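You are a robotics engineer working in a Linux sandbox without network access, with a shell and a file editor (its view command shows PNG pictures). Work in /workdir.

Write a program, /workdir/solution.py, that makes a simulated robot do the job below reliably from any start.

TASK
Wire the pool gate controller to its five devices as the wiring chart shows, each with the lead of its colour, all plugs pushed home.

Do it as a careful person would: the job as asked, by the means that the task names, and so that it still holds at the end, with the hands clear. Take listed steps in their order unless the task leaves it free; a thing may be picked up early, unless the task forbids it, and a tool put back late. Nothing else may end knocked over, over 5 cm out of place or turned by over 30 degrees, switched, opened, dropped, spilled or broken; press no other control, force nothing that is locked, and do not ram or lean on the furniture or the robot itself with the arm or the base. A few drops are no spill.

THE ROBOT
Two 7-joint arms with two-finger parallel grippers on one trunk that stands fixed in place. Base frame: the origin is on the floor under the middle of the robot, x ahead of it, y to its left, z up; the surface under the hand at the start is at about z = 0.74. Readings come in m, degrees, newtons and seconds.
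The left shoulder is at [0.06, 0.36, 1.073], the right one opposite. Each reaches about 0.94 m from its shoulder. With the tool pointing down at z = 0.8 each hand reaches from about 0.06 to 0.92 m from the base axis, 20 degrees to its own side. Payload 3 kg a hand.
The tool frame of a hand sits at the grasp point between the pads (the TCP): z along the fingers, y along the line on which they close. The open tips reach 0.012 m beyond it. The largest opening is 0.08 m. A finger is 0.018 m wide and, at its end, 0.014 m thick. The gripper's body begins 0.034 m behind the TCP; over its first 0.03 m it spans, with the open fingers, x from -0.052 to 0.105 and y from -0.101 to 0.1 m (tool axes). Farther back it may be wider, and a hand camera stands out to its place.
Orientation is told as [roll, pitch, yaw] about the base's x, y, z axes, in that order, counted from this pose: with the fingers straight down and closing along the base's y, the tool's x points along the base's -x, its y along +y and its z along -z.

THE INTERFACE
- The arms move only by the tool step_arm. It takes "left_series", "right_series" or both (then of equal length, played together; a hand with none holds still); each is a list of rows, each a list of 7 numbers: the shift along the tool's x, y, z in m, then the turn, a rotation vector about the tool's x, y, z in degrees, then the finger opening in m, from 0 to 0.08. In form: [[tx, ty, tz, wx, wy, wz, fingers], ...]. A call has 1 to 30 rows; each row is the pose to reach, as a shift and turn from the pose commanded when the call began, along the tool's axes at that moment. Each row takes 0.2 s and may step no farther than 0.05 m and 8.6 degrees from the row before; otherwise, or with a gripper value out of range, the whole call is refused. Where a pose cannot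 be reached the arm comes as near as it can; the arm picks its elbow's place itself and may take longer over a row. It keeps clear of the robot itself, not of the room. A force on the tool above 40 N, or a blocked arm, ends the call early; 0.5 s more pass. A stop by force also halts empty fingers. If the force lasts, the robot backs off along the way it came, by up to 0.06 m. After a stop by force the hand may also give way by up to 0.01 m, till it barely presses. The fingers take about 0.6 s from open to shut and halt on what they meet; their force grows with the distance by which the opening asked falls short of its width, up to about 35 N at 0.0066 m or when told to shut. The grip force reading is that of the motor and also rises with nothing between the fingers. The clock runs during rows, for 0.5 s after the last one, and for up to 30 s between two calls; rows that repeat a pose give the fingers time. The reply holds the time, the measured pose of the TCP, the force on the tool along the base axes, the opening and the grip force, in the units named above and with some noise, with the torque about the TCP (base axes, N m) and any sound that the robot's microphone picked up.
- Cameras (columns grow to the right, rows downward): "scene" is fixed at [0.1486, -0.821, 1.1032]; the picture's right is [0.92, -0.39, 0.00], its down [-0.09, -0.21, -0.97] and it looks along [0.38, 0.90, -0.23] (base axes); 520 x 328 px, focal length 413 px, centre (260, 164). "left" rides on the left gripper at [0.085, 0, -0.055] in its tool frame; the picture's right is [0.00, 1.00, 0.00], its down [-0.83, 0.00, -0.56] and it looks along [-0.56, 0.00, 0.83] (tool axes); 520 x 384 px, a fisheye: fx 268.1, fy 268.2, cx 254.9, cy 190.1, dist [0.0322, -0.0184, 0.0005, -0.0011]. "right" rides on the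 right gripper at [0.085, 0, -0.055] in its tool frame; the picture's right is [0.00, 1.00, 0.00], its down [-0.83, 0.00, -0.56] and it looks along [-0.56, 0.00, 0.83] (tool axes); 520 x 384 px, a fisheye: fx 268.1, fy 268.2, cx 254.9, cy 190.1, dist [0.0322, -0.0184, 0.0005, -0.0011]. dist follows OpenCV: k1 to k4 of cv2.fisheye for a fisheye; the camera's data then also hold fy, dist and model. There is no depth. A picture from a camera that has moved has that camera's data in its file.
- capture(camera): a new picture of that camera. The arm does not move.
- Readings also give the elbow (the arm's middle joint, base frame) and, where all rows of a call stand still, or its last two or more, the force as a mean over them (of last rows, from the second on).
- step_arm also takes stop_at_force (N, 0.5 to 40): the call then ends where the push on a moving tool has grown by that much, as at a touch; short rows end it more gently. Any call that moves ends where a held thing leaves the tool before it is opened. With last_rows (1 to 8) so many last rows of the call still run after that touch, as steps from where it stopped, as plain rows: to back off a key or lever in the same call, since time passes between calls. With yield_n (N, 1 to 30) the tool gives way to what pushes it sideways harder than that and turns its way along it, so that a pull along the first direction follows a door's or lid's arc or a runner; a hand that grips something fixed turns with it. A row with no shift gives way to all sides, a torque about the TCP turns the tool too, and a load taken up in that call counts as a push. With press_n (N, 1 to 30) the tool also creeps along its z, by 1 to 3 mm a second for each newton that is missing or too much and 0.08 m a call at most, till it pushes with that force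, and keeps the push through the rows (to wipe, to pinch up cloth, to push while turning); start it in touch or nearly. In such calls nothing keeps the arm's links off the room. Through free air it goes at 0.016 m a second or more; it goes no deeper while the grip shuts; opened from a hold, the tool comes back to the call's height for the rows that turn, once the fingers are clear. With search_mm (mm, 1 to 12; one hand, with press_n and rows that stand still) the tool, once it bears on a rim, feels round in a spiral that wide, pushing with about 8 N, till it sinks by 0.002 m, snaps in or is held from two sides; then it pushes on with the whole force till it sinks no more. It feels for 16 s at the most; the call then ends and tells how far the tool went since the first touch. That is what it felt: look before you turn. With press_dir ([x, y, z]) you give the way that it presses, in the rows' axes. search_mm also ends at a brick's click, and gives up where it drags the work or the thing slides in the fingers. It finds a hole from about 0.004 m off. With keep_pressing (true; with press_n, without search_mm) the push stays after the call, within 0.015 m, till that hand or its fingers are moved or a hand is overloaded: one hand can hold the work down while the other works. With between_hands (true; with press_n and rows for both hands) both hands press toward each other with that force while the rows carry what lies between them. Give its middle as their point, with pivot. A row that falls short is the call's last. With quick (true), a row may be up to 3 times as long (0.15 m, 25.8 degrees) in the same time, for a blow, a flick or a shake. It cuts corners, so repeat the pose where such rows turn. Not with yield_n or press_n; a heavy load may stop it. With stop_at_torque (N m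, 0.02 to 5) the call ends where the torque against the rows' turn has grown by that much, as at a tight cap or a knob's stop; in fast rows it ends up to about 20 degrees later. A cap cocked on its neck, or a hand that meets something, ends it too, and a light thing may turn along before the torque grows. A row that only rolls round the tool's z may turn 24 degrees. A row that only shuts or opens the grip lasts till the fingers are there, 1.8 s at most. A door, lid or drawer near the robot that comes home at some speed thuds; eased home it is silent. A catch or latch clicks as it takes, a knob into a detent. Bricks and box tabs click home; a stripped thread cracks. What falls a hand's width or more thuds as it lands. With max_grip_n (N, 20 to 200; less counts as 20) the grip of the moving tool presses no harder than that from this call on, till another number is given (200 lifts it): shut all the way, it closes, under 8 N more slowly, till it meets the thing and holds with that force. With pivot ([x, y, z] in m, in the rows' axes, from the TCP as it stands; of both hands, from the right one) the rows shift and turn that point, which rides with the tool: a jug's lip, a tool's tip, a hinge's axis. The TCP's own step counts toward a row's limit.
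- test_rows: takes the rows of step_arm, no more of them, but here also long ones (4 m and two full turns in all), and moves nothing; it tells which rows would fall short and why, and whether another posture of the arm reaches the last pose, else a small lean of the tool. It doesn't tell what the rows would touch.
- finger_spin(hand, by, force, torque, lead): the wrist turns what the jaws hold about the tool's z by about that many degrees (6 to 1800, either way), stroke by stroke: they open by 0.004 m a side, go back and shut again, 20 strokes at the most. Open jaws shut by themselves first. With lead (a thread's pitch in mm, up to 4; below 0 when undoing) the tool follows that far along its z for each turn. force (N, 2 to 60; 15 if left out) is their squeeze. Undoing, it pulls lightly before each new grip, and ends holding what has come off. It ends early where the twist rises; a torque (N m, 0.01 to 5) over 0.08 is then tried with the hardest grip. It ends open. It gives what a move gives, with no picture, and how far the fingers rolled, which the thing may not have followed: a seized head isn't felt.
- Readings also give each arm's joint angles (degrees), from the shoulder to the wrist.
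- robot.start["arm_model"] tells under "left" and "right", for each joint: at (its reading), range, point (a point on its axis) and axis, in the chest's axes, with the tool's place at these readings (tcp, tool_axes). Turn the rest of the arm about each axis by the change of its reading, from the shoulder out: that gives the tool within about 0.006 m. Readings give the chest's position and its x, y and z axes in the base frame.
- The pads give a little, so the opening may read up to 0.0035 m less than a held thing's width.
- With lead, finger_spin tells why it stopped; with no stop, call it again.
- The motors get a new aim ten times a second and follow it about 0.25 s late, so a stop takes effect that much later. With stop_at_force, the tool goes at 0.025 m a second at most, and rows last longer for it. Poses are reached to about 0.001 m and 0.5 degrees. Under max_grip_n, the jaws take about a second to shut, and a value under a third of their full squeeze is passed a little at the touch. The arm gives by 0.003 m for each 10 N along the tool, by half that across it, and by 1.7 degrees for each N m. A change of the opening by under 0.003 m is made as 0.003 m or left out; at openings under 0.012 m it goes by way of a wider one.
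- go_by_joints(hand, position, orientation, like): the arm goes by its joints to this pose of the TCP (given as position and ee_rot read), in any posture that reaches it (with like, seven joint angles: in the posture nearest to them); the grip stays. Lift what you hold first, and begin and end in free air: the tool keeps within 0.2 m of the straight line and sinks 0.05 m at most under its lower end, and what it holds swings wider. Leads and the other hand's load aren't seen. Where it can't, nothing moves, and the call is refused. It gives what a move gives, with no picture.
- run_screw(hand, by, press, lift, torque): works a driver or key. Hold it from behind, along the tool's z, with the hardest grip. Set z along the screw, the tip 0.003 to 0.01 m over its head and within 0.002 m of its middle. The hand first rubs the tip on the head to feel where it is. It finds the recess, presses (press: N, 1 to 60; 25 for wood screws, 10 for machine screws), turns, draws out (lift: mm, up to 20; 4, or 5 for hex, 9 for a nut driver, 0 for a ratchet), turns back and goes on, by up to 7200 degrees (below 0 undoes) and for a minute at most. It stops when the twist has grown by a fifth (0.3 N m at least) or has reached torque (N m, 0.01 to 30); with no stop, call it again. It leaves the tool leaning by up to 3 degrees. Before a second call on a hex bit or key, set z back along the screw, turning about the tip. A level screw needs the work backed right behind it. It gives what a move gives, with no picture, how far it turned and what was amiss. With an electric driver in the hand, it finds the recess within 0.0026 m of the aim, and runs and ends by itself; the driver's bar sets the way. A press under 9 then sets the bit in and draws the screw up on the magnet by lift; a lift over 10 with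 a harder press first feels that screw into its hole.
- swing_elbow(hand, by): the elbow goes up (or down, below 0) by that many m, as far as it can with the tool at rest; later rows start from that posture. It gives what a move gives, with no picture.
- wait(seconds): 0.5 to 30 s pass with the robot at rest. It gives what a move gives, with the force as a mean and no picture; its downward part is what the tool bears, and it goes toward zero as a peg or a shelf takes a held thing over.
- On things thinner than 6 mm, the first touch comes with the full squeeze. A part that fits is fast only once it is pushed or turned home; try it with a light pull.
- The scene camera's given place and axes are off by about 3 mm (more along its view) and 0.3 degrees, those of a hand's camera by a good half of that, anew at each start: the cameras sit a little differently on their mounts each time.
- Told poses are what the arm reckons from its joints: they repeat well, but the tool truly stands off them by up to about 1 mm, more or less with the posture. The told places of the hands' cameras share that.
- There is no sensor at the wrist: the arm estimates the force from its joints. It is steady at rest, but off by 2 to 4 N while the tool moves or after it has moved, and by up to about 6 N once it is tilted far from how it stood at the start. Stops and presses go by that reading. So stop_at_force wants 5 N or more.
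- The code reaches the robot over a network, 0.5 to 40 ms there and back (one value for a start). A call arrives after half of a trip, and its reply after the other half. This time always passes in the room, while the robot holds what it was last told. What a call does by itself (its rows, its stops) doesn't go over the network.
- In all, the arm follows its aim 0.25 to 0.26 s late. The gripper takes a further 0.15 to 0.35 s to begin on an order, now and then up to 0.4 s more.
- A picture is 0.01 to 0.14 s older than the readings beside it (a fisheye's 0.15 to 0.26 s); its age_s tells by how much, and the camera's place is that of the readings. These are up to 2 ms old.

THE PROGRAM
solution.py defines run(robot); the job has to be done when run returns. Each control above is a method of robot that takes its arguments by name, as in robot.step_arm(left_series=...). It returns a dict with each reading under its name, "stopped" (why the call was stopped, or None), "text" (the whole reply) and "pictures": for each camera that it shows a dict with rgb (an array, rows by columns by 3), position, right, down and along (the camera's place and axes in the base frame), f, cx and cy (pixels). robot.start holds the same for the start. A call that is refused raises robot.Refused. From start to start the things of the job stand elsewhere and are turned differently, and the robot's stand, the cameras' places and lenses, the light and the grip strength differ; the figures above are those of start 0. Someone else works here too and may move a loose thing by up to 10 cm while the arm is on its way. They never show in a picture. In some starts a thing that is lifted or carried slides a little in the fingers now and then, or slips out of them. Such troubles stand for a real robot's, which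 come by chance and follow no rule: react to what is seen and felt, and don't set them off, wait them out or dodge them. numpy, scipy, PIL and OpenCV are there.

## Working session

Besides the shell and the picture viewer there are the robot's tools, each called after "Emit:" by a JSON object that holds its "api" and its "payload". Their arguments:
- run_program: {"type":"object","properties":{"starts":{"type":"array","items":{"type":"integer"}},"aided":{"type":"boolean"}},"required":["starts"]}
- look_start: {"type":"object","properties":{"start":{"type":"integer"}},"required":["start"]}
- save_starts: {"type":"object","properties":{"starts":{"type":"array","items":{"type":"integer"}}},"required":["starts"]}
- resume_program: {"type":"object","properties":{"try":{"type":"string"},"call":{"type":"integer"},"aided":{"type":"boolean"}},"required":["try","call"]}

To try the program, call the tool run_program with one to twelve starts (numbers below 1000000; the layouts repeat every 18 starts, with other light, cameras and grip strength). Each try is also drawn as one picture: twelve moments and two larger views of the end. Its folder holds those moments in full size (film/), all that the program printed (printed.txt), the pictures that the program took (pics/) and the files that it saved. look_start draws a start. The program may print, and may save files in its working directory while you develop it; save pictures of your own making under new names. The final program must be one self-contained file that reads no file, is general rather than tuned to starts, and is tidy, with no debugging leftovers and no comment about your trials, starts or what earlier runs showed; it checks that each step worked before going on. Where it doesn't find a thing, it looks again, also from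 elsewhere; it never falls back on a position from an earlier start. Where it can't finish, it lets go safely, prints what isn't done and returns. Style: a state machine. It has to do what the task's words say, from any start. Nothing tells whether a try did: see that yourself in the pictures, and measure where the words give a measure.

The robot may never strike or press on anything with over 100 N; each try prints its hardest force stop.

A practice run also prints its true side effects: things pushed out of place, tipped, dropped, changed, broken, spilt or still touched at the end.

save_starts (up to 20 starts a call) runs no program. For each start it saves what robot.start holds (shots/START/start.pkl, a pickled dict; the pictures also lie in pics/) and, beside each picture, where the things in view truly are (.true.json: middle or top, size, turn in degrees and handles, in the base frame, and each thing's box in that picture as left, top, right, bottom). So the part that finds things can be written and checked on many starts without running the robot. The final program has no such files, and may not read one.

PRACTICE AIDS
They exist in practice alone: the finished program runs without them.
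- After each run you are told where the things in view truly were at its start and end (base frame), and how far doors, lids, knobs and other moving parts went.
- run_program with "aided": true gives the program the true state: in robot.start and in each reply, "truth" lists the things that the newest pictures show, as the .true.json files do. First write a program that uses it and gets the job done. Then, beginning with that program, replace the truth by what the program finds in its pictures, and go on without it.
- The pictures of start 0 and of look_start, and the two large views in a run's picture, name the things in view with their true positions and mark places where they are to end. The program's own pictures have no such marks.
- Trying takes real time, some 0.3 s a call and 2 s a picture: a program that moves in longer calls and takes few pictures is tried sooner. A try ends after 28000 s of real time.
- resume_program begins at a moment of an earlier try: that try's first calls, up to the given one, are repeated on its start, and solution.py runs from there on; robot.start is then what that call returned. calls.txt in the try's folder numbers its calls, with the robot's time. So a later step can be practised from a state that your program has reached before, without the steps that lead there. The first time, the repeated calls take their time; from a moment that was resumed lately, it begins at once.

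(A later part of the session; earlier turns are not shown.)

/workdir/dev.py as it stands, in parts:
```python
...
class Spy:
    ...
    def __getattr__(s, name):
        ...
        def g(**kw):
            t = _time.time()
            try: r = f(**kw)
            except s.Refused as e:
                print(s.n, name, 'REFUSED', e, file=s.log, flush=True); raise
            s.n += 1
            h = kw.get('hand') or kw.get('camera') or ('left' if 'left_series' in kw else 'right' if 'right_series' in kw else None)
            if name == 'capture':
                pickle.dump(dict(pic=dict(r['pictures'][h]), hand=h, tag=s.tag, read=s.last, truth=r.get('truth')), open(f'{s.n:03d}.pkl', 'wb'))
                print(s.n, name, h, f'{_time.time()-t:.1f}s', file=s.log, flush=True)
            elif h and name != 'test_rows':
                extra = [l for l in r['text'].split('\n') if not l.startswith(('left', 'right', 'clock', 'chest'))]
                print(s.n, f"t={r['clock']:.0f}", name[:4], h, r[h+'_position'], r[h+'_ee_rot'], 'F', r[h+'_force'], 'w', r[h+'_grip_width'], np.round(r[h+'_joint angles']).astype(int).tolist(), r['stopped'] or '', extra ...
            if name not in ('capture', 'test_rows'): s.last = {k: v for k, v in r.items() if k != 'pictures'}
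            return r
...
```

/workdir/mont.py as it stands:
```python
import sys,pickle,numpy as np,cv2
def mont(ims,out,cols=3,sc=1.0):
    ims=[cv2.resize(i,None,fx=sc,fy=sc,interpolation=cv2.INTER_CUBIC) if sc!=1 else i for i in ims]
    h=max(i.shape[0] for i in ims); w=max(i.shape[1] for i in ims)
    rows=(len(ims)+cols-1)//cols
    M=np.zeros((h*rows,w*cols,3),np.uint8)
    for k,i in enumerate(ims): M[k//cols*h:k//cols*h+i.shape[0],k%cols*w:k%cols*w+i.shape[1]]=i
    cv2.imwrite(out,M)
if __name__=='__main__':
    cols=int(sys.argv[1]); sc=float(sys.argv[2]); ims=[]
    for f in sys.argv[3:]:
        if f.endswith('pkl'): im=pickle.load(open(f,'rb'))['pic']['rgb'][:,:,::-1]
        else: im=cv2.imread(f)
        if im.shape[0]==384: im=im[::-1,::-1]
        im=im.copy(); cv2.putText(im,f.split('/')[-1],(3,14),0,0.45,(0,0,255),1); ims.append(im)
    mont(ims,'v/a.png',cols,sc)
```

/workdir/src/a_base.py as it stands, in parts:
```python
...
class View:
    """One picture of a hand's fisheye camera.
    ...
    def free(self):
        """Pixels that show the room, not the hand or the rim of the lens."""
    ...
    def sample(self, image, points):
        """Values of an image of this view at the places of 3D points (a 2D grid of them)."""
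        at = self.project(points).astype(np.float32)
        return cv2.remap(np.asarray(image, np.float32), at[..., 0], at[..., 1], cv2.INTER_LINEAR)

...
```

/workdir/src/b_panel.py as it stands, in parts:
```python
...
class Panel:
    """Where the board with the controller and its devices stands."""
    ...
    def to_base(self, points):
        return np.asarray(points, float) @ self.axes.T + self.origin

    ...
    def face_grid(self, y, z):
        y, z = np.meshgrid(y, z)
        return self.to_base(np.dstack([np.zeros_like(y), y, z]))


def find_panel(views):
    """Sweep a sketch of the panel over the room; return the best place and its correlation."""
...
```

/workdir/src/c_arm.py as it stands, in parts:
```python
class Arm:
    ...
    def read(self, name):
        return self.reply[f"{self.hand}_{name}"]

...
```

View /workdir/v/a.png

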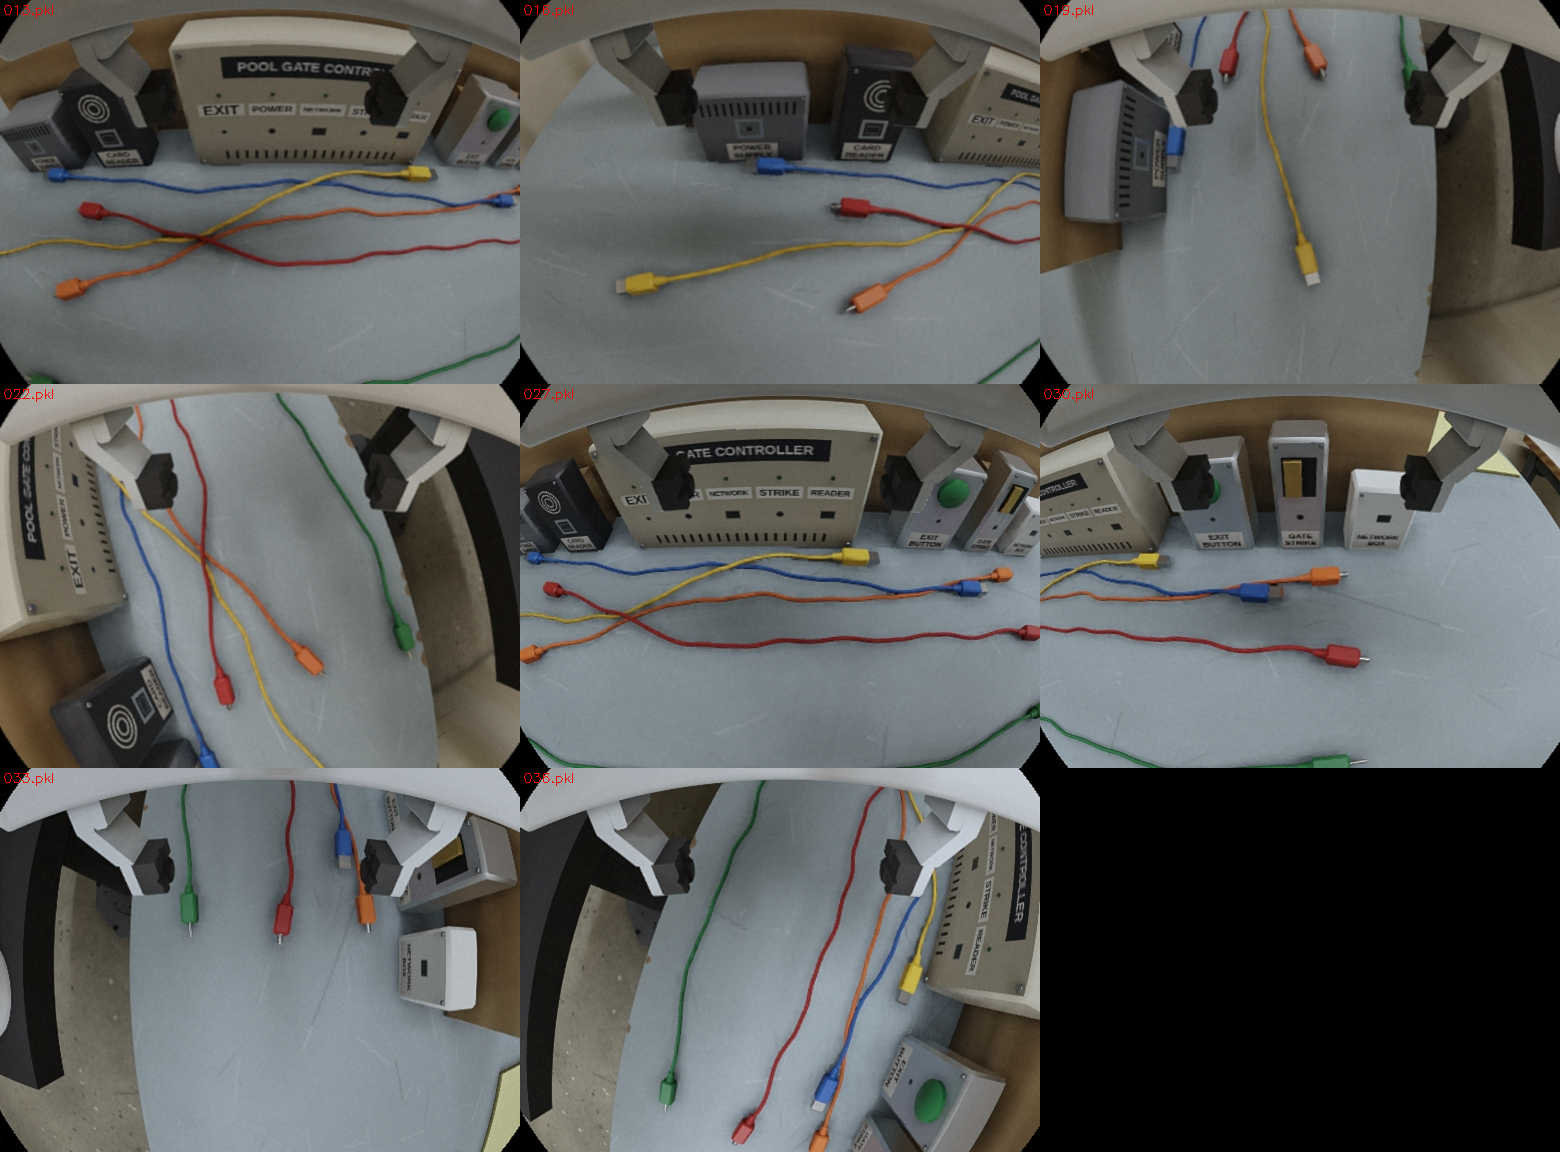

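Emit:
{"api": "run_program", "payload": {"starts": [1,2,3,4,5,6,7,26,9,10,11,12], "aided": true}}

```text
start 1: the program ran to its end; ended at 50 s after 38 calls; force stops 0; side effects: none; picture: runs/014_start1/film.png
truly, at the start (base frame, m): blue gate lead middle [0.608, 0.047, 0.743]; blue plug middle [0.603, 0.333, 0.747], turned 0.0 degrees; blue plug middle [0.608, -0.237, 0.747], turned -176.0 degrees; red gate lead middle [0.73, -0.016, 0.743]; red plug middle [0.726, 0.27, 0.747], turned 1.0 degrees; red plug middle [0.734, -0.301, 0.747], turned -179.0 degrees; green gate lead middle [0.616, -0.082, 0.744]; green plug middle [0.547, 0.189, 0.747], turned 6.0 degrees; green plug middle [0.649, -0.362, 0.747], turned -177.0 degrees; orange gate lead middle [0.659, 0.039, 0.743]; orange plug middle [0.67, 0.325, 0.747], turned -3.0 degrees; orange plug middle [0.649, -0.246, 0.747], turned 178.0 degrees; yellow gate lead middle [0.639, 0.129, 0.744]; yellow plug middle [0.671, 0.414, 0.747], turned -13.0 degrees; yellow plug middle [0.573, -0.148, 0.747], turned 157.0 degrees
truly, at the end (base frame, m): blue gate lead middle [0.608, 0.047, 0.743]; blue plug middle [0.603, 0.333, 0.747], turned 0.0 degrees; blue plug middle [0.608, -0.237, 0.747], turned -176.0 degrees; red gate lead middle [0.73, -0.016, 0.743]; red plug middle [0.726, 0.27, 0.747], turned 1.0 degrees; red plug middle [0.734, -0.301, 0.747], turned -179.0 degrees; green gate lead middle [0.616, -0.082, 0.744]; green plug middle [0.547, 0.189, 0.747], turned 6.0 degrees; green plug middle [0.649, -0.362, 0.747], turned -177.0 degrees; orange gate lead middle [0.659, 0.039, 0.743]; orange plug middle [0.67, 0.325, 0.747], turned -3.0 degrees; orange plug middle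 [0.649, -0.246, 0.747], turned 178.0 degrees; yellow gate lead middle [0.639, 0.129, 0.744]; yellow plug middle [0.671, 0.414, 0.747], turned -13.0 degrees; yellow plug middle [0.573, -0.148, 0.747], turned 157.0 degrees
[0.75697906 0.00199989 0.74      ] 0.6000000000000001 0.6994400171235231
True True True True True True True True True True True

start 2: the program ran to its end; ended at 52 s after 39 calls; force stops 0; side effects: none; picture: runs/014_start2/film.png
truly, at the start (base frame, m): blue gate lead middle [0.681, 0.042, 0.743]; blue plug middle [0.679, 0.33, 0.747], turned 0.0 degrees; blue plug middle [0.682, -0.245, 0.747], turned -180.0 degrees; red gate lead middle [0.639, -0.074, 0.743]; red plug middle [0.63, 0.212, 0.747], turned 2.0 degrees; red plug middle [0.649, -0.36, 0.747], turned -178.0 degrees; green gate lead middle [0.491, -0.079, 0.743]; green plug middle [0.467, 0.208, 0.747], turned 5.0 degrees; green plug middle [0.516, -0.366, 0.747], turned -175.0 degrees; orange gate lead middle [0.579, -0.032, 0.743]; orange plug middle [0.586, 0.254, 0.747], turned -1.0 degrees; orange plug middle [0.572, -0.318, 0.747], turned 179.0 degrees; yellow gate lead middle [0.511, 0.088, 0.743]; yellow plug middle [0.528, 0.375, 0.747], turned -4.0 degrees; yellow plug middle [0.479, -0.197, 0.748], turned 169.0 degrees
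truly, at the end (base frame, m): blue gate lead middle [0.681, 0.042, 0.743]; blue plug middle [0.679, 0.33, 0.747], turned 0.0 degrees; blue plug middle [0.682, -0.245, 0.747], turned -180.0 degrees; red gate lead middle [0.639, -0.074, 0.743]; red plug middle [0.63, 0.212, 0.747], turned 2.0 degrees; red plug middle [0.649, -0.36, 0.747], turned -178.0 degrees; green gate lead middle [0.491, -0.079, 0.743]; green plug middle [0.467, 0.208, 0.747], turned 5.0 degrees; green plug middle [0.516, -0.366, 0.747], turned -175.0 degrees; orange gate lead middle [0.579, -0.032, 0.743]; orange plug middle [0.586, 0.254, 0.747], turned -1.0 degrees; orange plug middle [0.572, -0.318, 0.747], turned 179.0 degrees; yellow gate lead middle [0.511, 0.088, 0.743]; yellow plug middle [0.528, 0.375, 0.747], turned -4.0 degrees; yellow plug middle [0.479, -0.197, 0.748], turned 169.0 degrees
[ 0.70901047 -0.00099995  0.74      ] 0.6000000000000001 0.707897806567429
True True True True True True True True True True True

start 3: the program ran to its end; ended at 52 s after 38 calls; force stops 0; side effects: none; picture: runs/014_start3/film.png
truly, at the start (base frame, m): blue gate lead middle [0.725, 0.032, 0.744]; blue plug middle [0.716, 0.318, 0.747], turned 3.0 degrees; blue plug middle [0.717, -0.252, 0.747], turned -173.0 degrees; red gate lead middle [0.665, -0.056, 0.744]; red plug middle [0.695, 0.228, 0.748], turned -5.0 degrees; red plug middle [0.636, -0.34, 0.747], turned 174.0 degrees; green gate lead middle [0.546, -0.088, 0.743]; green plug middle [0.518, 0.199, 0.747], turned 6.0 degrees; green plug middle [0.577, -0.374, 0.747], turned -174.0 degrees; orange gate lead middle [0.719, 0.104, 0.745]; orange plug middle [0.696, 0.387, 0.747], turned 3.0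 degrees; orange plug middle [0.734, -0.18, 0.747], turned -179.0 degrees; yellow gate lead middle [0.679, 0.217, 0.743]; yellow plug middle [0.629, 0.5, 0.747], turned 10.0 degrees; yellow plug middle [0.743, -0.061, 0.75], turned -166.0 degrees
truly, at the end (base frame, m): blue gate lead middle [0.725, 0.032, 0.744]; blue plug middle [0.716, 0.318, 0.747], turned 3.0 degrees; blue plug middle [0.717, -0.252, 0.747], turned -173.0 degrees; red gate lead middle [0.665, -0.056, 0.744]; red plug middle [0.695, 0.228, 0.748], turned -5.0 degrees; red plug middle [0.636, -0.34, 0.747], turned 174.0 degrees; green gate lead middle [0.546, -0.088, 0.743]; green plug middle [0.518, 0.199, 0.747], turned 6.0 degrees; green plug middle [0.577, -0.374, 0.747], turned -174.0 degrees; orange gate lead middle [0.719, 0.104, 0.745]; orange plug middle [0.696, 0.387, 0.747], turned 3.0 degrees; orange plug middle [0.734, -0.18, 0.747], turned -179.0 degrees; yellow gate lead middle [0.679, 0.217, 0.743]; yellow plug middle [0.629, 0.5, 0.747], turned 10.0 degrees
[0.75589005 0.05298838 0.74      ] 1.2000000000000002 0.6754903464548936
True True True True True True True True True True True

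start 4: the program ran to its end; ended at 51 s after 39 calls; force stops 0; side effects: none; picture: runs/014_start4/film.png
truly, at the start (base frame, m): blue gate lead middle [0.631, 0.15, 0.743]; blue plug middle [0.602, 0.436, 0.747], turned 6.0 degrees; blue plug middle [0.661, -0.136, 0.747], turned -174.0 degrees; red gate lead middle [0.607, -0.069, 0.744]; red plug middle [0.657, 0.21, 0.747], turned -3.0 degrees; red plug middle [0.538, -0.343, 0.747], turned 174.0 degrees; green gate lead middle [0.592, -0.11, 0.744]; green plug middle [0.571, 0.176, 0.747], turned 1.0 degrees; green plug middle [0.628, -0.396, 0.747], turned -174.0 degrees; orange gate lead middle [0.591, 0.021, 0.744]; orange plug middle [0.633, 0.302, 0.748], turned -8.0 degrees; orange plug middle [0.562, -0.26, 0.747], turned -175.0 degrees; yellow gate lead middle [0.509, 0.094, 0.743]; yellow plug middle [0.496, 0.381, 0.747], turned 3.0 degrees; yellow plug middle [0.521, -0.193, 0.747], turned -177.0 degrees
truly, at the end (base frame, m): blue gate lead middle [0.631, 0.15, 0.743]; blue plug middle [0.602, 0.436, 0.747], turned 6.0 degrees; blue plug middle [0.661, -0.136, 0.747], turned -174.0 degrees; red gate lead middle [0.607, -0.069, 0.744]; red plug middle [0.657, 0.21, 0.747], turned -3.0 degrees; red plug middle [0.538, -0.343, 0.747], turned 174.0 degrees; green gate lead middle [0.592, -0.11, 0.744]; green plug middle [0.571, 0.176, 0.747], turned 1.0 degrees; green plug middle [0.628, -0.396, 0.747], turned -174.0 degrees; orange gate lead middle [0.591, 0.021, 0.744]; orange plug middle [0.633, 0.302, 0.748], turned -8.0 degrees; orange plug middle [0.562, -0.26, 0.747], turned -175.0 degrees; yellow gate lead middle [0.509, 0.094, 0.743]; yellow plug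 middle [0.496, 0.381, 0.747], turned 3.0 degrees; yellow plug middle [0.521, -0.193, 0.747], turned -177.0 degrees
[0.70495811 0.00399978 0.74      ] 0.6 0.7348937154898587
True True True True True True True True True True True

start 5: the program ran to its end; ended at 53 s after 38 calls; force stops 0; side effects: none; picture: runs/014_start5/film.png
truly, at the start (base frame, m): blue gate lead middle [0.458, 0.105, 0.743]; blue plug middle [0.456, 0.393, 0.747], turned 0.0 degrees; blue plug middle [0.46, -0.182, 0.747], turned -180.0 degrees; red gate lead middle [0.547, -0.028, 0.743]; red plug middle [0.572, 0.256, 0.747], turned -6.0 degrees; red plug middle [0.511, -0.31, 0.747], turned 174.0 degrees; green gate lead middle [0.397, -0.022, 0.744]; green plug middle [0.411, 0.264, 0.749], turned -8.0 degrees; green plug middle [0.397, -0.31, 0.747], turned 179.0 degrees; orange gate lead middle [0.534, 0.12, 0.743]; orange plug middle [0.516, 0.405, 0.747], turned 3.0 degrees; orange plug middle [0.559, -0.165, 0.748], turned -177.0 degrees; yellow gate lead middle [0.401, 0.115, 0.743]; yellow plug middle [0.38, 0.401, 0.747], turned 5.0 degrees; yellow plug middle [0.422, -0.17, 0.747], turned -174.0 degrees
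truly, at the end (base frame, m): blue gate lead middle [0.458, 0.105, 0.743]; blue plug middle [0.456, 0.393, 0.747], turned 0.0 degrees; blue plug middle [0.46, -0.182, 0.747], turned -180.0 degrees; red gate lead middle [0.547, -0.028, 0.743]; red plug middle [0.572, 0.256, 0.747], turned -6.0 degrees; red plug middle [0.511, -0.31, 0.747], turned 174.0 degrees; green gate lead middle [0.397, -0.022, 0.744]; green plug middle [0.411, 0.264, 0.749], turned -8.0 degrees; green plug middle [0.397, -0.31, 0.747], turned 179.0 degrees; orange gate lead middle [0.534, 0.12, 0.743]; orange plug middle [0.516, 0.405, 0.747], turned 3.0 degrees; orange plug middle [0.559, -0.165, 0.748], turned -177.0 degrees; yellow gate lead middle [0.401, 0.115, 0.743]; yellow plug middle [0.38, 0.401, 0.747], turned 5.0 degrees; yellow plug middle [0.422, -0.17, 0.747], turned -174.0 degrees
[0.60345547 0.05199715 0.74      ] 0.6 0.738639914002421
True True True True True True True True True True True

start 6: the program ran to its end; ended at 51 s after 38 calls; force stops 0; side effects: none; picture: runs/014_start6/film.png
truly, at the start (base frame, m): blue gate lead middle [0.55, 0.268, 0.746]; blue plug middle [0.577, 0.552, 0.747], turned 33.0 degrees; blue plug middle [0.566, -0.018, 0.747], turned -177.0 degrees; red gate lead middle [0.605, 0.161, 0.743]; red plug middle [0.602, 0.444, 0.747], turned 5.0 degrees; red plug middle [0.583, -0.119, 0.747], turned -179.0 degrees; green gate lead middle [0.425, 0.219, 0.743]; green plug middle [0.437, 0.507, 0.747], turned -2.0 degrees; green plug middle [0.414, -0.069, 0.747], turned 178.0 degrees; orange gate lead middle [0.56, 0.187, 0.745]; orange plug middle [0.472, 0.336, 0.747], turned 100.0 degrees; orange plug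 middle [0.638, -0.021, 0.748], turned -136.0 degrees; yellow gate lead middle [0.52, 0.152, 0.744]; yellow plug middle [0.584, 0.427, 0.747], turned -11.0 degrees; yellow plug middle [0.475, -0.127, 0.747], turned 173.0 degrees
truly, at the end (base frame, m): blue gate lead middle [0.55, 0.268, 0.746]; blue plug middle [0.577, 0.552, 0.747], turned 33.0 degrees; blue plug middle [0.566, -0.018, 0.747], turned -177.0 degrees; red gate lead middle [0.605, 0.161, 0.743]; red plug middle [0.602, 0.444, 0.747], turned 5.0 degrees; red plug middle [0.583, -0.119, 0.747], turned -179.0 degrees; green gate lead middle [0.425, 0.219, 0.743]; green plug middle [0.437, 0.507, 0.747], turned -2.0 degrees; green plug middle [0.414, -0.069, 0.747], turned 178.0 degrees; orange gate lead middle [0.56, 0.187, 0.745]; orange plug middle [0.472, 0.336, 0.747], turned 100.0 degrees; orange plug middle [0.638, -0.021, 0.748], turned -136.0 degrees; yellow gate lead middle [0.52, 0.152, 0.744]; yellow plug middle [0.584, 0.427, 0.747], turned -11.0 degrees; yellow plug middle [0.475, -0.127, 0.747], turned 173.0 degrees
[0.65441876 0.15099172 0.74      ] 0.6000000000000001 0.6851775042722014
True True True True True True True True True True True

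start 7: the program ran to its end; ended at 51 s after 38 calls; force stops 0; side effects: none; picture: runs/014_start7/film.png
truly, at the start (base frame, m): blue gate lead middle [0.599, 0.211, 0.743]; blue plug middle [0.64, 0.496, 0.747], turned -12.0 degrees; blue plug middle [0.559, -0.074, 0.747], turned 169.0 degrees; red gate lead middle [0.643, 0.105, 0.743]; red plug middle [0.636, 0.391, 0.747], turned 2.0 degrees; red plug middle [0.651, -0.18, 0.747], turned -178.0 degrees; green gate lead middle [0.497, 0.068, 0.743]; green plug middle [0.471, 0.354, 0.747], turned 5.0 degrees; green plug middle [0.524, -0.219, 0.747], turned -175.0 degrees; orange gate lead middle [0.575, 0.133, 0.743]; orange plug middle [0.584, 0.418, 0.747], turned -2.0 degrees; orange plug middle [0.566, -0.153, 0.747], turned 175.0 degrees; yellow gate lead middle [0.547, 0.269, 0.743]; yellow plug middle [0.579, 0.555, 0.747], turned -6.0 degrees; yellow plug middle [0.515, -0.016, 0.747], turned 174.0 degrees
truly, at the end (base frame, m): blue gate lead middle [0.599, 0.211, 0.743]; blue plug middle [0.64, 0.496, 0.747], turned -12.0 degrees; blue plug middle [0.559, -0.074, 0.747], turned 169.0 degrees; red gate lead middle [0.643, 0.105, 0.743]; red plug middle [0.636, 0.391, 0.747], turned 2.0 degrees; red plug middle [0.651, -0.18, 0.747], turned -178.0 degrees; green gate lead middle [0.497, 0.068, 0.743]; green plug middle [0.471, 0.354, 0.747], turned 5.0 degrees; green plug middle [0.524, -0.219, 0.747], turned -175.0 degrees; orange gate lead middle [0.575, 0.133, 0.743]; orange plug middle [0.584, 0.418, 0.747], turned -2.0 degrees; orange plug middle [0.566, -0.153, 0.747], turned 175.0 degrees; yellow gate lead middle [0.547, 0.269, 0.743]; yellow plug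 middle [0.579, 0.555, 0.747], turned -6.0 degrees; yellow plug middle [0.515, -0.016, 0.747], turned 174.0 degrees
[0.70883769 0.15096688 0.74      ] 1.2000000000000002 0.7089595994461243
True True True True True True True True True True True

start 26: the program ran to its end; ended at 49 s after 37 calls; force stops 0; side effects: none; picture: runs/014_start26/film.png
truly, at the start (base frame, m): blue gate lead middle [0.556, 0.0, 0.743]; blue plug middle [0.556, 0.288, 0.747], turned 0.0 degrees; blue plug middle [0.556, -0.287, 0.747], turned -180.0 degrees; red gate lead middle [0.637, -0.174, 0.743]; red plug middle [0.658, 0.111, 0.747], turned 0.0 degrees; red plug middle [0.616, -0.459, 0.747], turned 176.0 degrees; green gate lead middle [0.48, -0.044, 0.743]; green plug middle [0.485, 0.244, 0.747], turned -1.0 degrees; green plug middle [0.476, -0.332, 0.747], turned 179.0 degrees; orange gate lead middle [0.623, 0.034, 0.743]; orange plug middle [0.598, 0.319, 0.747], turned 5.0 degrees; orange plug middle [0.652, -0.25, 0.748], turned -171.0 degrees; yellow gate lead middle [0.647, 0.103, 0.744]; yellow plug middle [0.633, 0.389, 0.747], turned 1.0 degrees; yellow plug middle [0.611, -0.163, 0.747], turned 140.0 degrees
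truly, at the end (base frame, m): blue gate lead middle [0.556, 0.0, 0.743]; blue plug middle [0.556, 0.288, 0.747], turned 0.0 degrees; blue plug middle [0.556, -0.287, 0.747], turned -180.0 degrees; red gate lead middle [0.637, -0.174, 0.743]; red plug middle [0.658, 0.111, 0.747], turned 0.0 degrees; red plug middle [0.616, -0.459, 0.747], turned 176.0 degrees; green gate lead middle [0.48, -0.044, 0.743]; green plug middle [0.485, 0.244, 0.747], turned -1.0 degrees; green plug middle [0.476, -0.332, 0.747], turned 179.0 degrees; orange gate lead middle [0.623, 0.034, 0.743]; orange plug middle [0.598, 0.319, 0.747], turned 5.0 degrees; orange plug middle [0.652, -0.25, 0.748], turned -171.0 degrees; yellow gate lead middle [0.647, 0.103, 0.744]; yellow plug middle [0.633, 0.389, 0.747], turned 1.0 degrees; yellow plug middle [0.611, -0.163, 0.747], turned 140.0 degrees
[ 0.70554453 -0.05199715  0.74      ] 0.6 0.7546218771216129
True True True True True True True True True True True

start 9: the program ran to its end; ended at 51 s after 38 calls; force stops 0; side effects: none; picture: runs/014_start9/film.png
truly, at the start (base frame, m): blue gate lead middle [0.609, 0.024, 0.744]; blue plug middle [0.586, 0.31, 0.747], turned -5.0 degrees; blue plug middle [0.639, -0.262, 0.747], turned -175.0 degrees; red gate lead middle [0.68, -0.075, 0.743]; red plug middle [0.646, 0.209, 0.748], turned 18.0 degrees; red plug middle [0.684, -0.36, 0.747], turned 179.0 degrees; green gate lead middle [0.529, -0.025, 0.743]; green plug middle [0.531, 0.263, 0.747], turned 0.0 degrees; green plug middle [0.527, -0.313, 0.747], turned 180.0 degrees; orange gate lead middle [0.688, 0.213, 0.743]; orange plug middle [0.735, 0.494, 0.747], turned -10.0 degrees; orange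 plug middle [0.668, -0.07, 0.747], turned -177.0 degrees; yellow gate lead middle [0.596, 0.11, 0.743]; yellow plug middle [0.616, 0.396, 0.747], turned -3.0 degrees; yellow plug middle [0.574, -0.176, 0.747], turned 176.0 degrees
truly, at the end (base frame, m): blue gate lead middle [0.609, 0.024, 0.744]; blue plug middle [0.586, 0.31, 0.747], turned -5.0 degrees; blue plug middle [0.639, -0.262, 0.747], turned -175.0 degrees; red gate lead middle [0.68, -0.075, 0.743]; red plug middle [0.646, 0.209, 0.748], turned 18.0 degrees; red plug middle [0.684, -0.36, 0.747], turned 179.0 degrees; green gate lead middle [0.529, -0.025, 0.743]; green plug middle [0.531, 0.263, 0.747], turned 0.0 degrees; green plug middle [0.527, -0.313, 0.747], turned 180.0 degrees; orange gate lead middle [0.688, 0.213, 0.743]; orange plug middle [0.735, 0.494, 0.747], turned -10.0 degrees; orange plug middle [0.668, -0.07, 0.747], turned -177.0 degrees; yellow gate lead middle [0.596, 0.11, 0.743]; yellow plug middle [0.616, 0.396, 0.747], turned -3.0 degrees; yellow plug middle [0.574, -0.176, 0.747], turned 176.0 degrees
[0.75647641 0.04999726 0.74      ] 0.6000000000000001 0.6975833639141628
True True True True True True True True True True True

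start 10: the program ran to its end; ended at 52 s after 38 calls; force stops 0; side effects: none; picture: runs/014_start10/film.png
truly, at the start (base frame, m): blue gate lead middle [0.503, 0.146, 0.743]; blue plug middle [0.503, 0.433, 0.747], turned 0.0 degrees; blue plug middle [0.481, -0.14, 0.747], turned 169.0 degrees; red gate lead middle [0.55, 0.036, 0.743]; red plug middle [0.581, 0.319, 0.747], turned -3.0 degrees; red plug middle [0.507, -0.245, 0.747], turned 173.0 degrees; green gate lead middle [0.429, 0.007, 0.743]; green plug middle [0.433, 0.295, 0.747], turned -1.0 degrees; green plug middle [0.427, -0.281, 0.747], turned 179.0 degrees; orange gate lead middle [0.544, 0.171, 0.744]; orange plug middle [0.55, 0.453, 0.747], turned 1.0 degrees; orange plug middle [0.565, -0.108, 0.748], turned -173.0 degrees; yellow gate lead middle [0.448, 0.124, 0.743]; yellow plug middle [0.44, 0.411, 0.747], turned 2.0 degrees; yellow plug middle [0.456, -0.164, 0.747], turned -178.0 degrees
truly, at the end (base frame, m): blue gate lead middle [0.503, 0.146, 0.743]; blue plug middle [0.503, 0.433, 0.747], turned 0.0 degrees; blue plug middle [0.481, -0.14, 0.747], turned 169.0 degrees; red gate lead middle [0.55, 0.036, 0.743]; red plug middle [0.581, 0.319, 0.747], turned -3.0 degrees; red plug middle [0.507, -0.245, 0.747], turned 173.0 degrees; green gate lead middle [0.429, 0.007, 0.743]; green plug middle [0.433, 0.295, 0.747], turned -1.0 degrees; green plug middle [0.427, -0.281, 0.747], turned 179.0 degrees; orange gate lead middle [0.544, 0.171, 0.744]; orange plug middle [0.55, 0.453, 0.747], turned 1.0 degrees; orange plug middle [0.565, -0.108, 0.748], turned -173.0 degrees; yellow gate lead middle [0.448, 0.124, 0.743]; yellow plug middle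 [0.44, 0.411, 0.747], turned 2.0 degrees; yellow plug middle [0.456, -0.164, 0.747], turned -178.0 degrees
[0.65547641 0.04999726 0.74      ] 0.6000000000000001 0.7280969850911099
True True True True True True True True True True True

start 11: the program ran to its end; ended at 52 s after 38 calls; force stops 0; side effects: none; picture: runs/014_start11/film.png
truly, at the start (base frame, m): blue gate lead middle [0.755, 0.175, 0.743]; blue plug middle [0.751, 0.463, 0.747], turned 1.0 degrees; blue plug middle [0.758, -0.112, 0.747], turned -179.0 degrees; red gate lead middle [0.725, 0.0, 0.743]; red plug middle [0.723, 0.286, 0.747], turned 1.0 degrees; red plug middle [0.728, -0.285, 0.747], turned -179.0 degrees; green gate lead middle [0.662, -0.013, 0.743]; green plug middle [0.677, 0.274, 0.747], turned -2.0 degrees; green plug middle [0.649, -0.301, 0.747], turned 177.0 degrees; orange gate lead middle [0.687, 0.224, 0.743]; orange plug middle [0.663, 0.508, 0.747], turned 5.0 degrees; orange plug middle [0.71, -0.061, 0.747], turned -175.0 degrees; yellow gate lead middle [0.621, 0.114, 0.743]; yellow plug middle [0.634, 0.401, 0.747], turned -3.0 degrees; yellow plug middle [0.607, -0.173, 0.747], turned 177.0 degrees
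truly, at the end (base frame, m): blue gate lead middle [0.755, 0.175, 0.743]; blue plug middle [0.751, 0.463, 0.747], turned 1.0 degrees; blue plug middle [0.758, -0.112, 0.747], turned -179.0 degrees; red gate lead middle [0.725, 0.0, 0.743]; red plug middle [0.723, 0.286, 0.747], turned 1.0 degrees; red plug middle [0.728, -0.285, 0.747], turned -179.0 degrees; green gate lead middle [0.662, -0.013, 0.743]; green plug middle [0.677, 0.274, 0.747], turned -2.0 degrees; green plug middle [0.649, -0.301, 0.747], turned 177.0 degrees; orange gate lead middle [0.687, 0.224, 0.743]; orange plug middle [0.663, 0.508, 0.747], turned 5.0 degrees; orange plug middle [0.71, -0.061, 0.747], turned -175.0 degrees; yellow gate lead middle [0.621, 0.114, 0.743]; yellow plug middle [0.634, 0.401, 0.747], turned -3.0 degrees; yellow plug middle [0.607, -0.173, 0.747], turned 177.0 degrees
[0.80898424 0.09699468 0.74      ] 0.6 0.6514996758548199
True True True True True True True True True True True

start 12: the program ran to its end; ended at 52 s after 37 calls; force stops 0; side effects: none; picture: runs/014_start12/film.png
truly, at the start (base frame, m): blue gate lead middle [0.507, 0.017, 0.743]; blue plug middle [0.507, 0.304, 0.747], turned 0.0 degrees; blue plug middle [0.507, -0.271, 0.747], turned -180.0 degrees; red gate lead middle [0.612, -0.01, 0.743]; red plug middle [0.593, 0.275, 0.747], turned 0.0 degrees; red plug middle [0.632, -0.295, 0.747], turned -176.0 degrees; green gate lead middle [0.466, -0.066, 0.744]; green plug middle [0.446, 0.219, 0.747], turned 4.0 degrees; green plug middle [0.475, -0.353, 0.747], turned -178.0 degrees; orange gate lead middle [0.586, -0.13, 0.743]; orange plug middle [0.632, 0.15, 0.748], turned -23.0 degrees; orange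 plug middle [0.57, -0.415, 0.747], turned 177.0 degrees; yellow gate lead middle [0.476, 0.088, 0.744]; yellow plug middle [0.483, 0.375, 0.747], turned -2.0 degrees; yellow plug middle [0.447, -0.192, 0.748], turned 160.0 degrees
truly, at the end (base frame, m): blue gate lead middle [0.507, 0.017, 0.743]; blue plug middle [0.507, 0.304, 0.747], turned 0.0 degrees; blue plug middle [0.507, -0.271, 0.747], turned -180.0 degrees; red gate lead middle [0.612, -0.01, 0.743]; red plug middle [0.593, 0.275, 0.747], turned 0.0 degrees; red plug middle [0.632, -0.295, 0.747], turned -176.0 degrees; green gate lead middle [0.466, -0.066, 0.744]; green plug middle [0.446, 0.219, 0.747], turned 4.0 degrees; green plug middle [0.475, -0.353, 0.747], turned -178.0 degrees; orange gate lead middle [0.586, -0.13, 0.743]; orange plug middle [0.632, 0.15, 0.748], turned -23.0 degrees; orange plug middle [0.57, -0.415, 0.747], turned 177.0 degrees; yellow gate lead middle [0.476, 0.088, 0.744]; yellow plug middle [0.483, 0.375, 0.747], turned -2.0 degrees; yellow plug middle [0.447, -0.192, 0.748], turned 160.0 degrees
[ 0.6564817  -0.04599748  0.74      ] 0.6 0.7102943616023505
True True True True True True True True True True True
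```

```bash
cd /workdir; cat > ld.py <<'E'
import pickle,glob,json,sys,time,os
from mont import mont
for _f in sorted(glob.glob('/workdir/src/*.py')): exec(compile(open(_f).read(),_f,'exec'))
def load(f):
    d=pickle.load(open(f,'rb')); v=View(d['pic'],d['hand'],d['read'][d['hand']+'_grip_width']); v.d=d; v.name=os.path.basename(f)[:-4]; return v
def views(run): return [load(f) for f in sorted(glob.glob(run+'/[0-9]*.pkl'))]
SURV=['runs/013_start0']+sorted(glob.glob('runs/014_*'),key=lambda s:int(s.split('start')[1]))
def bgr(im): return np.clip(im,0,255).astype(np.uint8)[...,::-1].copy() if im.ndim==3 else cv2.cvtColor(np.clip(im,0,255).astype(np.uint8),cv2.COLOR_GRAY2BGR)
def label(im,t): cv2.putText(im,str(t),(3,14),0,0.5,(0,0,255),1); return im
E
cat > t5.py <<'E'
from ld import *
ims=[];PP={}
for r in SURV:
    V=views(r); P,sc=find_panel(V[:2]); PP[r]=(*P.origin,P.yaw)
    y,x=np.meshgrid(np.arange(0.55,-0.5,-0.0015),np.arange(0.02,-0.30,-0.0015))
    G=P.to_base(np.dstack([x,y,0*x+0.003]))
    acc=[];ws=[]
    for v in V[2:]:
        im=v.sample(np.dstack([v.rgb,v.free()]),G); d=np.linalg.norm(G-v.place,axis=-1)
        acc.append(im[...,:3]); ws.append((im[...,3]>0.99)/d**2)
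    k=np.argmax(ws,0); M=np.take_along_axis(np.array(acc),k[None,...,None],0)[0]
    ims.append(label(bgr(M),r))
pickle.dump(PP,open('pp.pkl','wb'))
mont(ims,'v/a.png',2)
E
python t5.py
```

```text
(no output)
```

View /workdir/v/a.png

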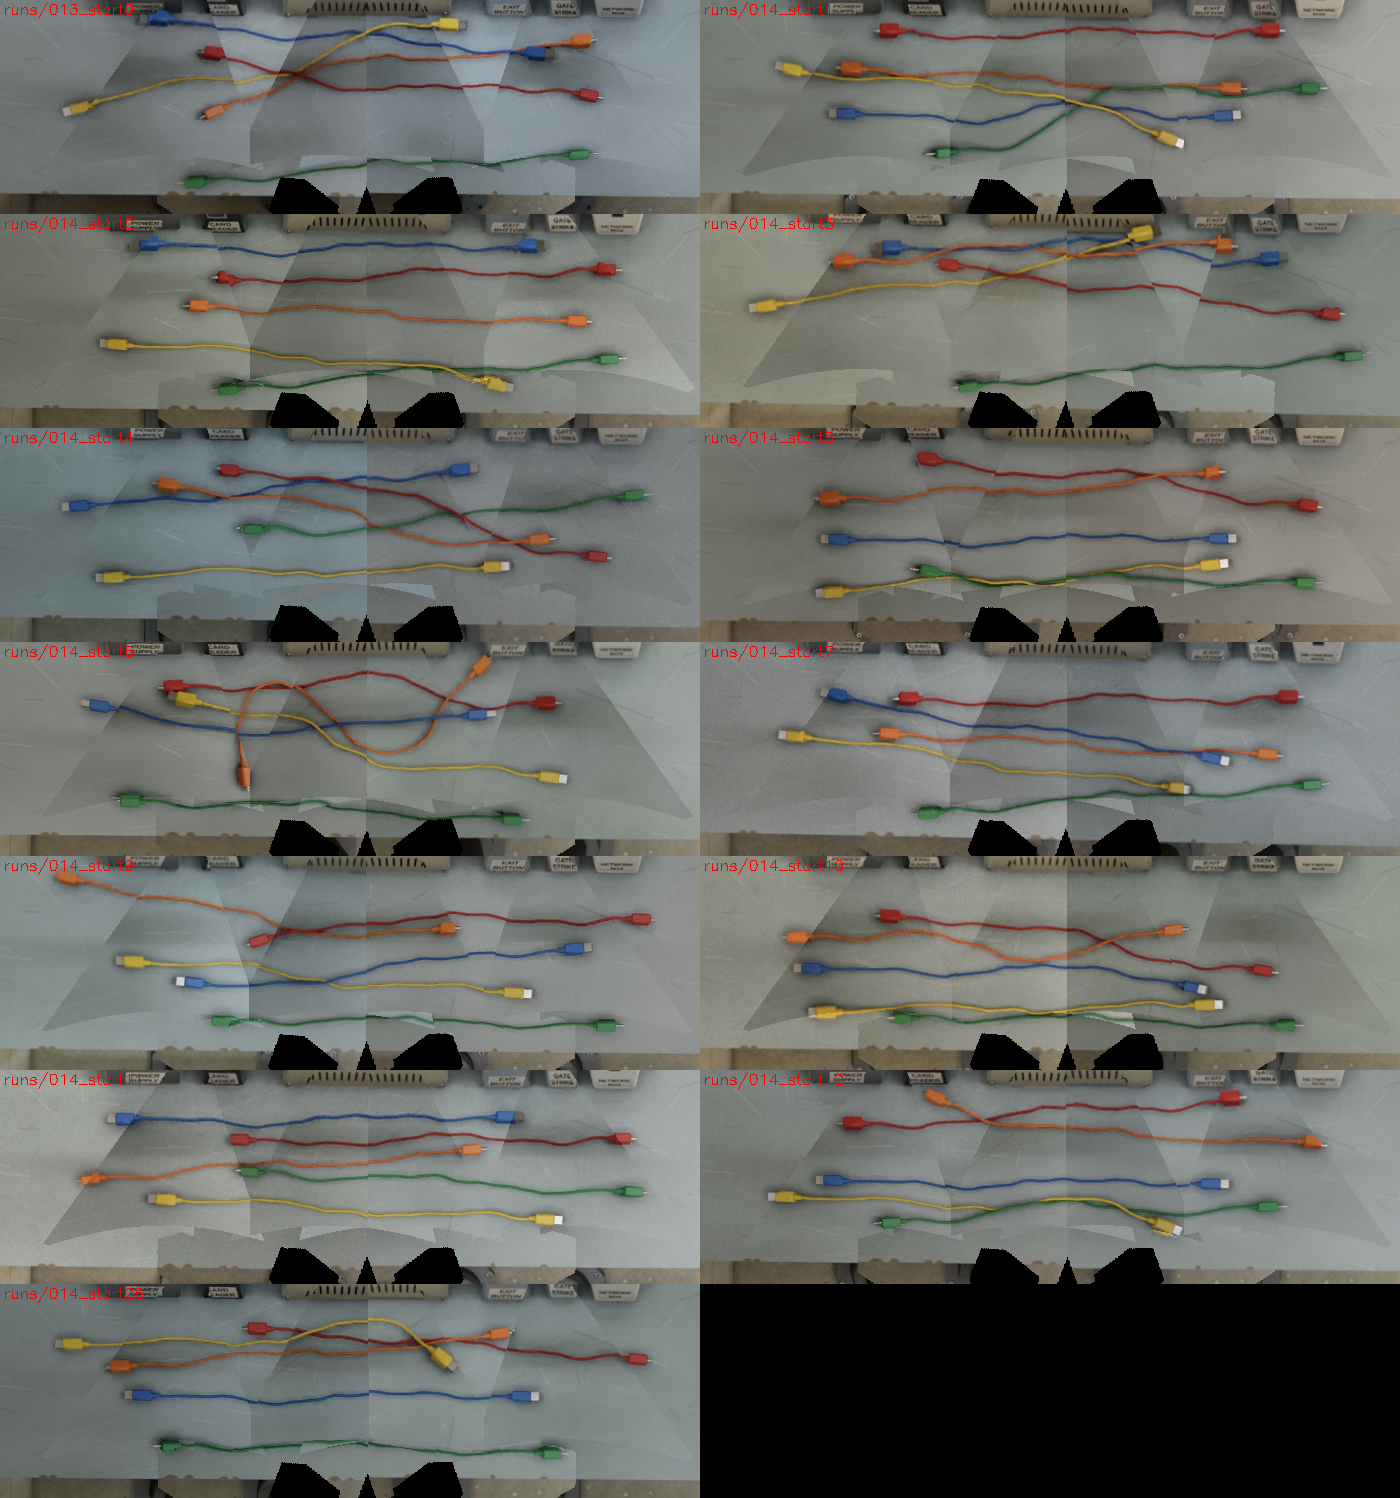

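```bash
cd /workdir; cat > t6.py <<'E'
from ld import *
PP=pickle.load(open('pp.pkl','rb'))
ys=[.335,.215,.09,.045,0,-.045,-.09,-.214,-.299,-.38]
ims=[]
for r in [SURV[0],SURV[4]]:
    V=views(r); P=Panel(*PP[r])
    for v in V[2:]:
        for y in ys:
            G=P.face_grid(y-np.arange(-40,41)*0.0005,0.05-np.arange(-40,41)*0.0005)
            im=v.sample(np.dstack([v.rgb,v.free()]),G)
            ims.append(bgr(im[...,:3]*1.5*(0.3+0.7*im[...,3:])))
mont(ims,'v/a.png',20,0.9)
E
python t6.py
```

```text
(no output)
```

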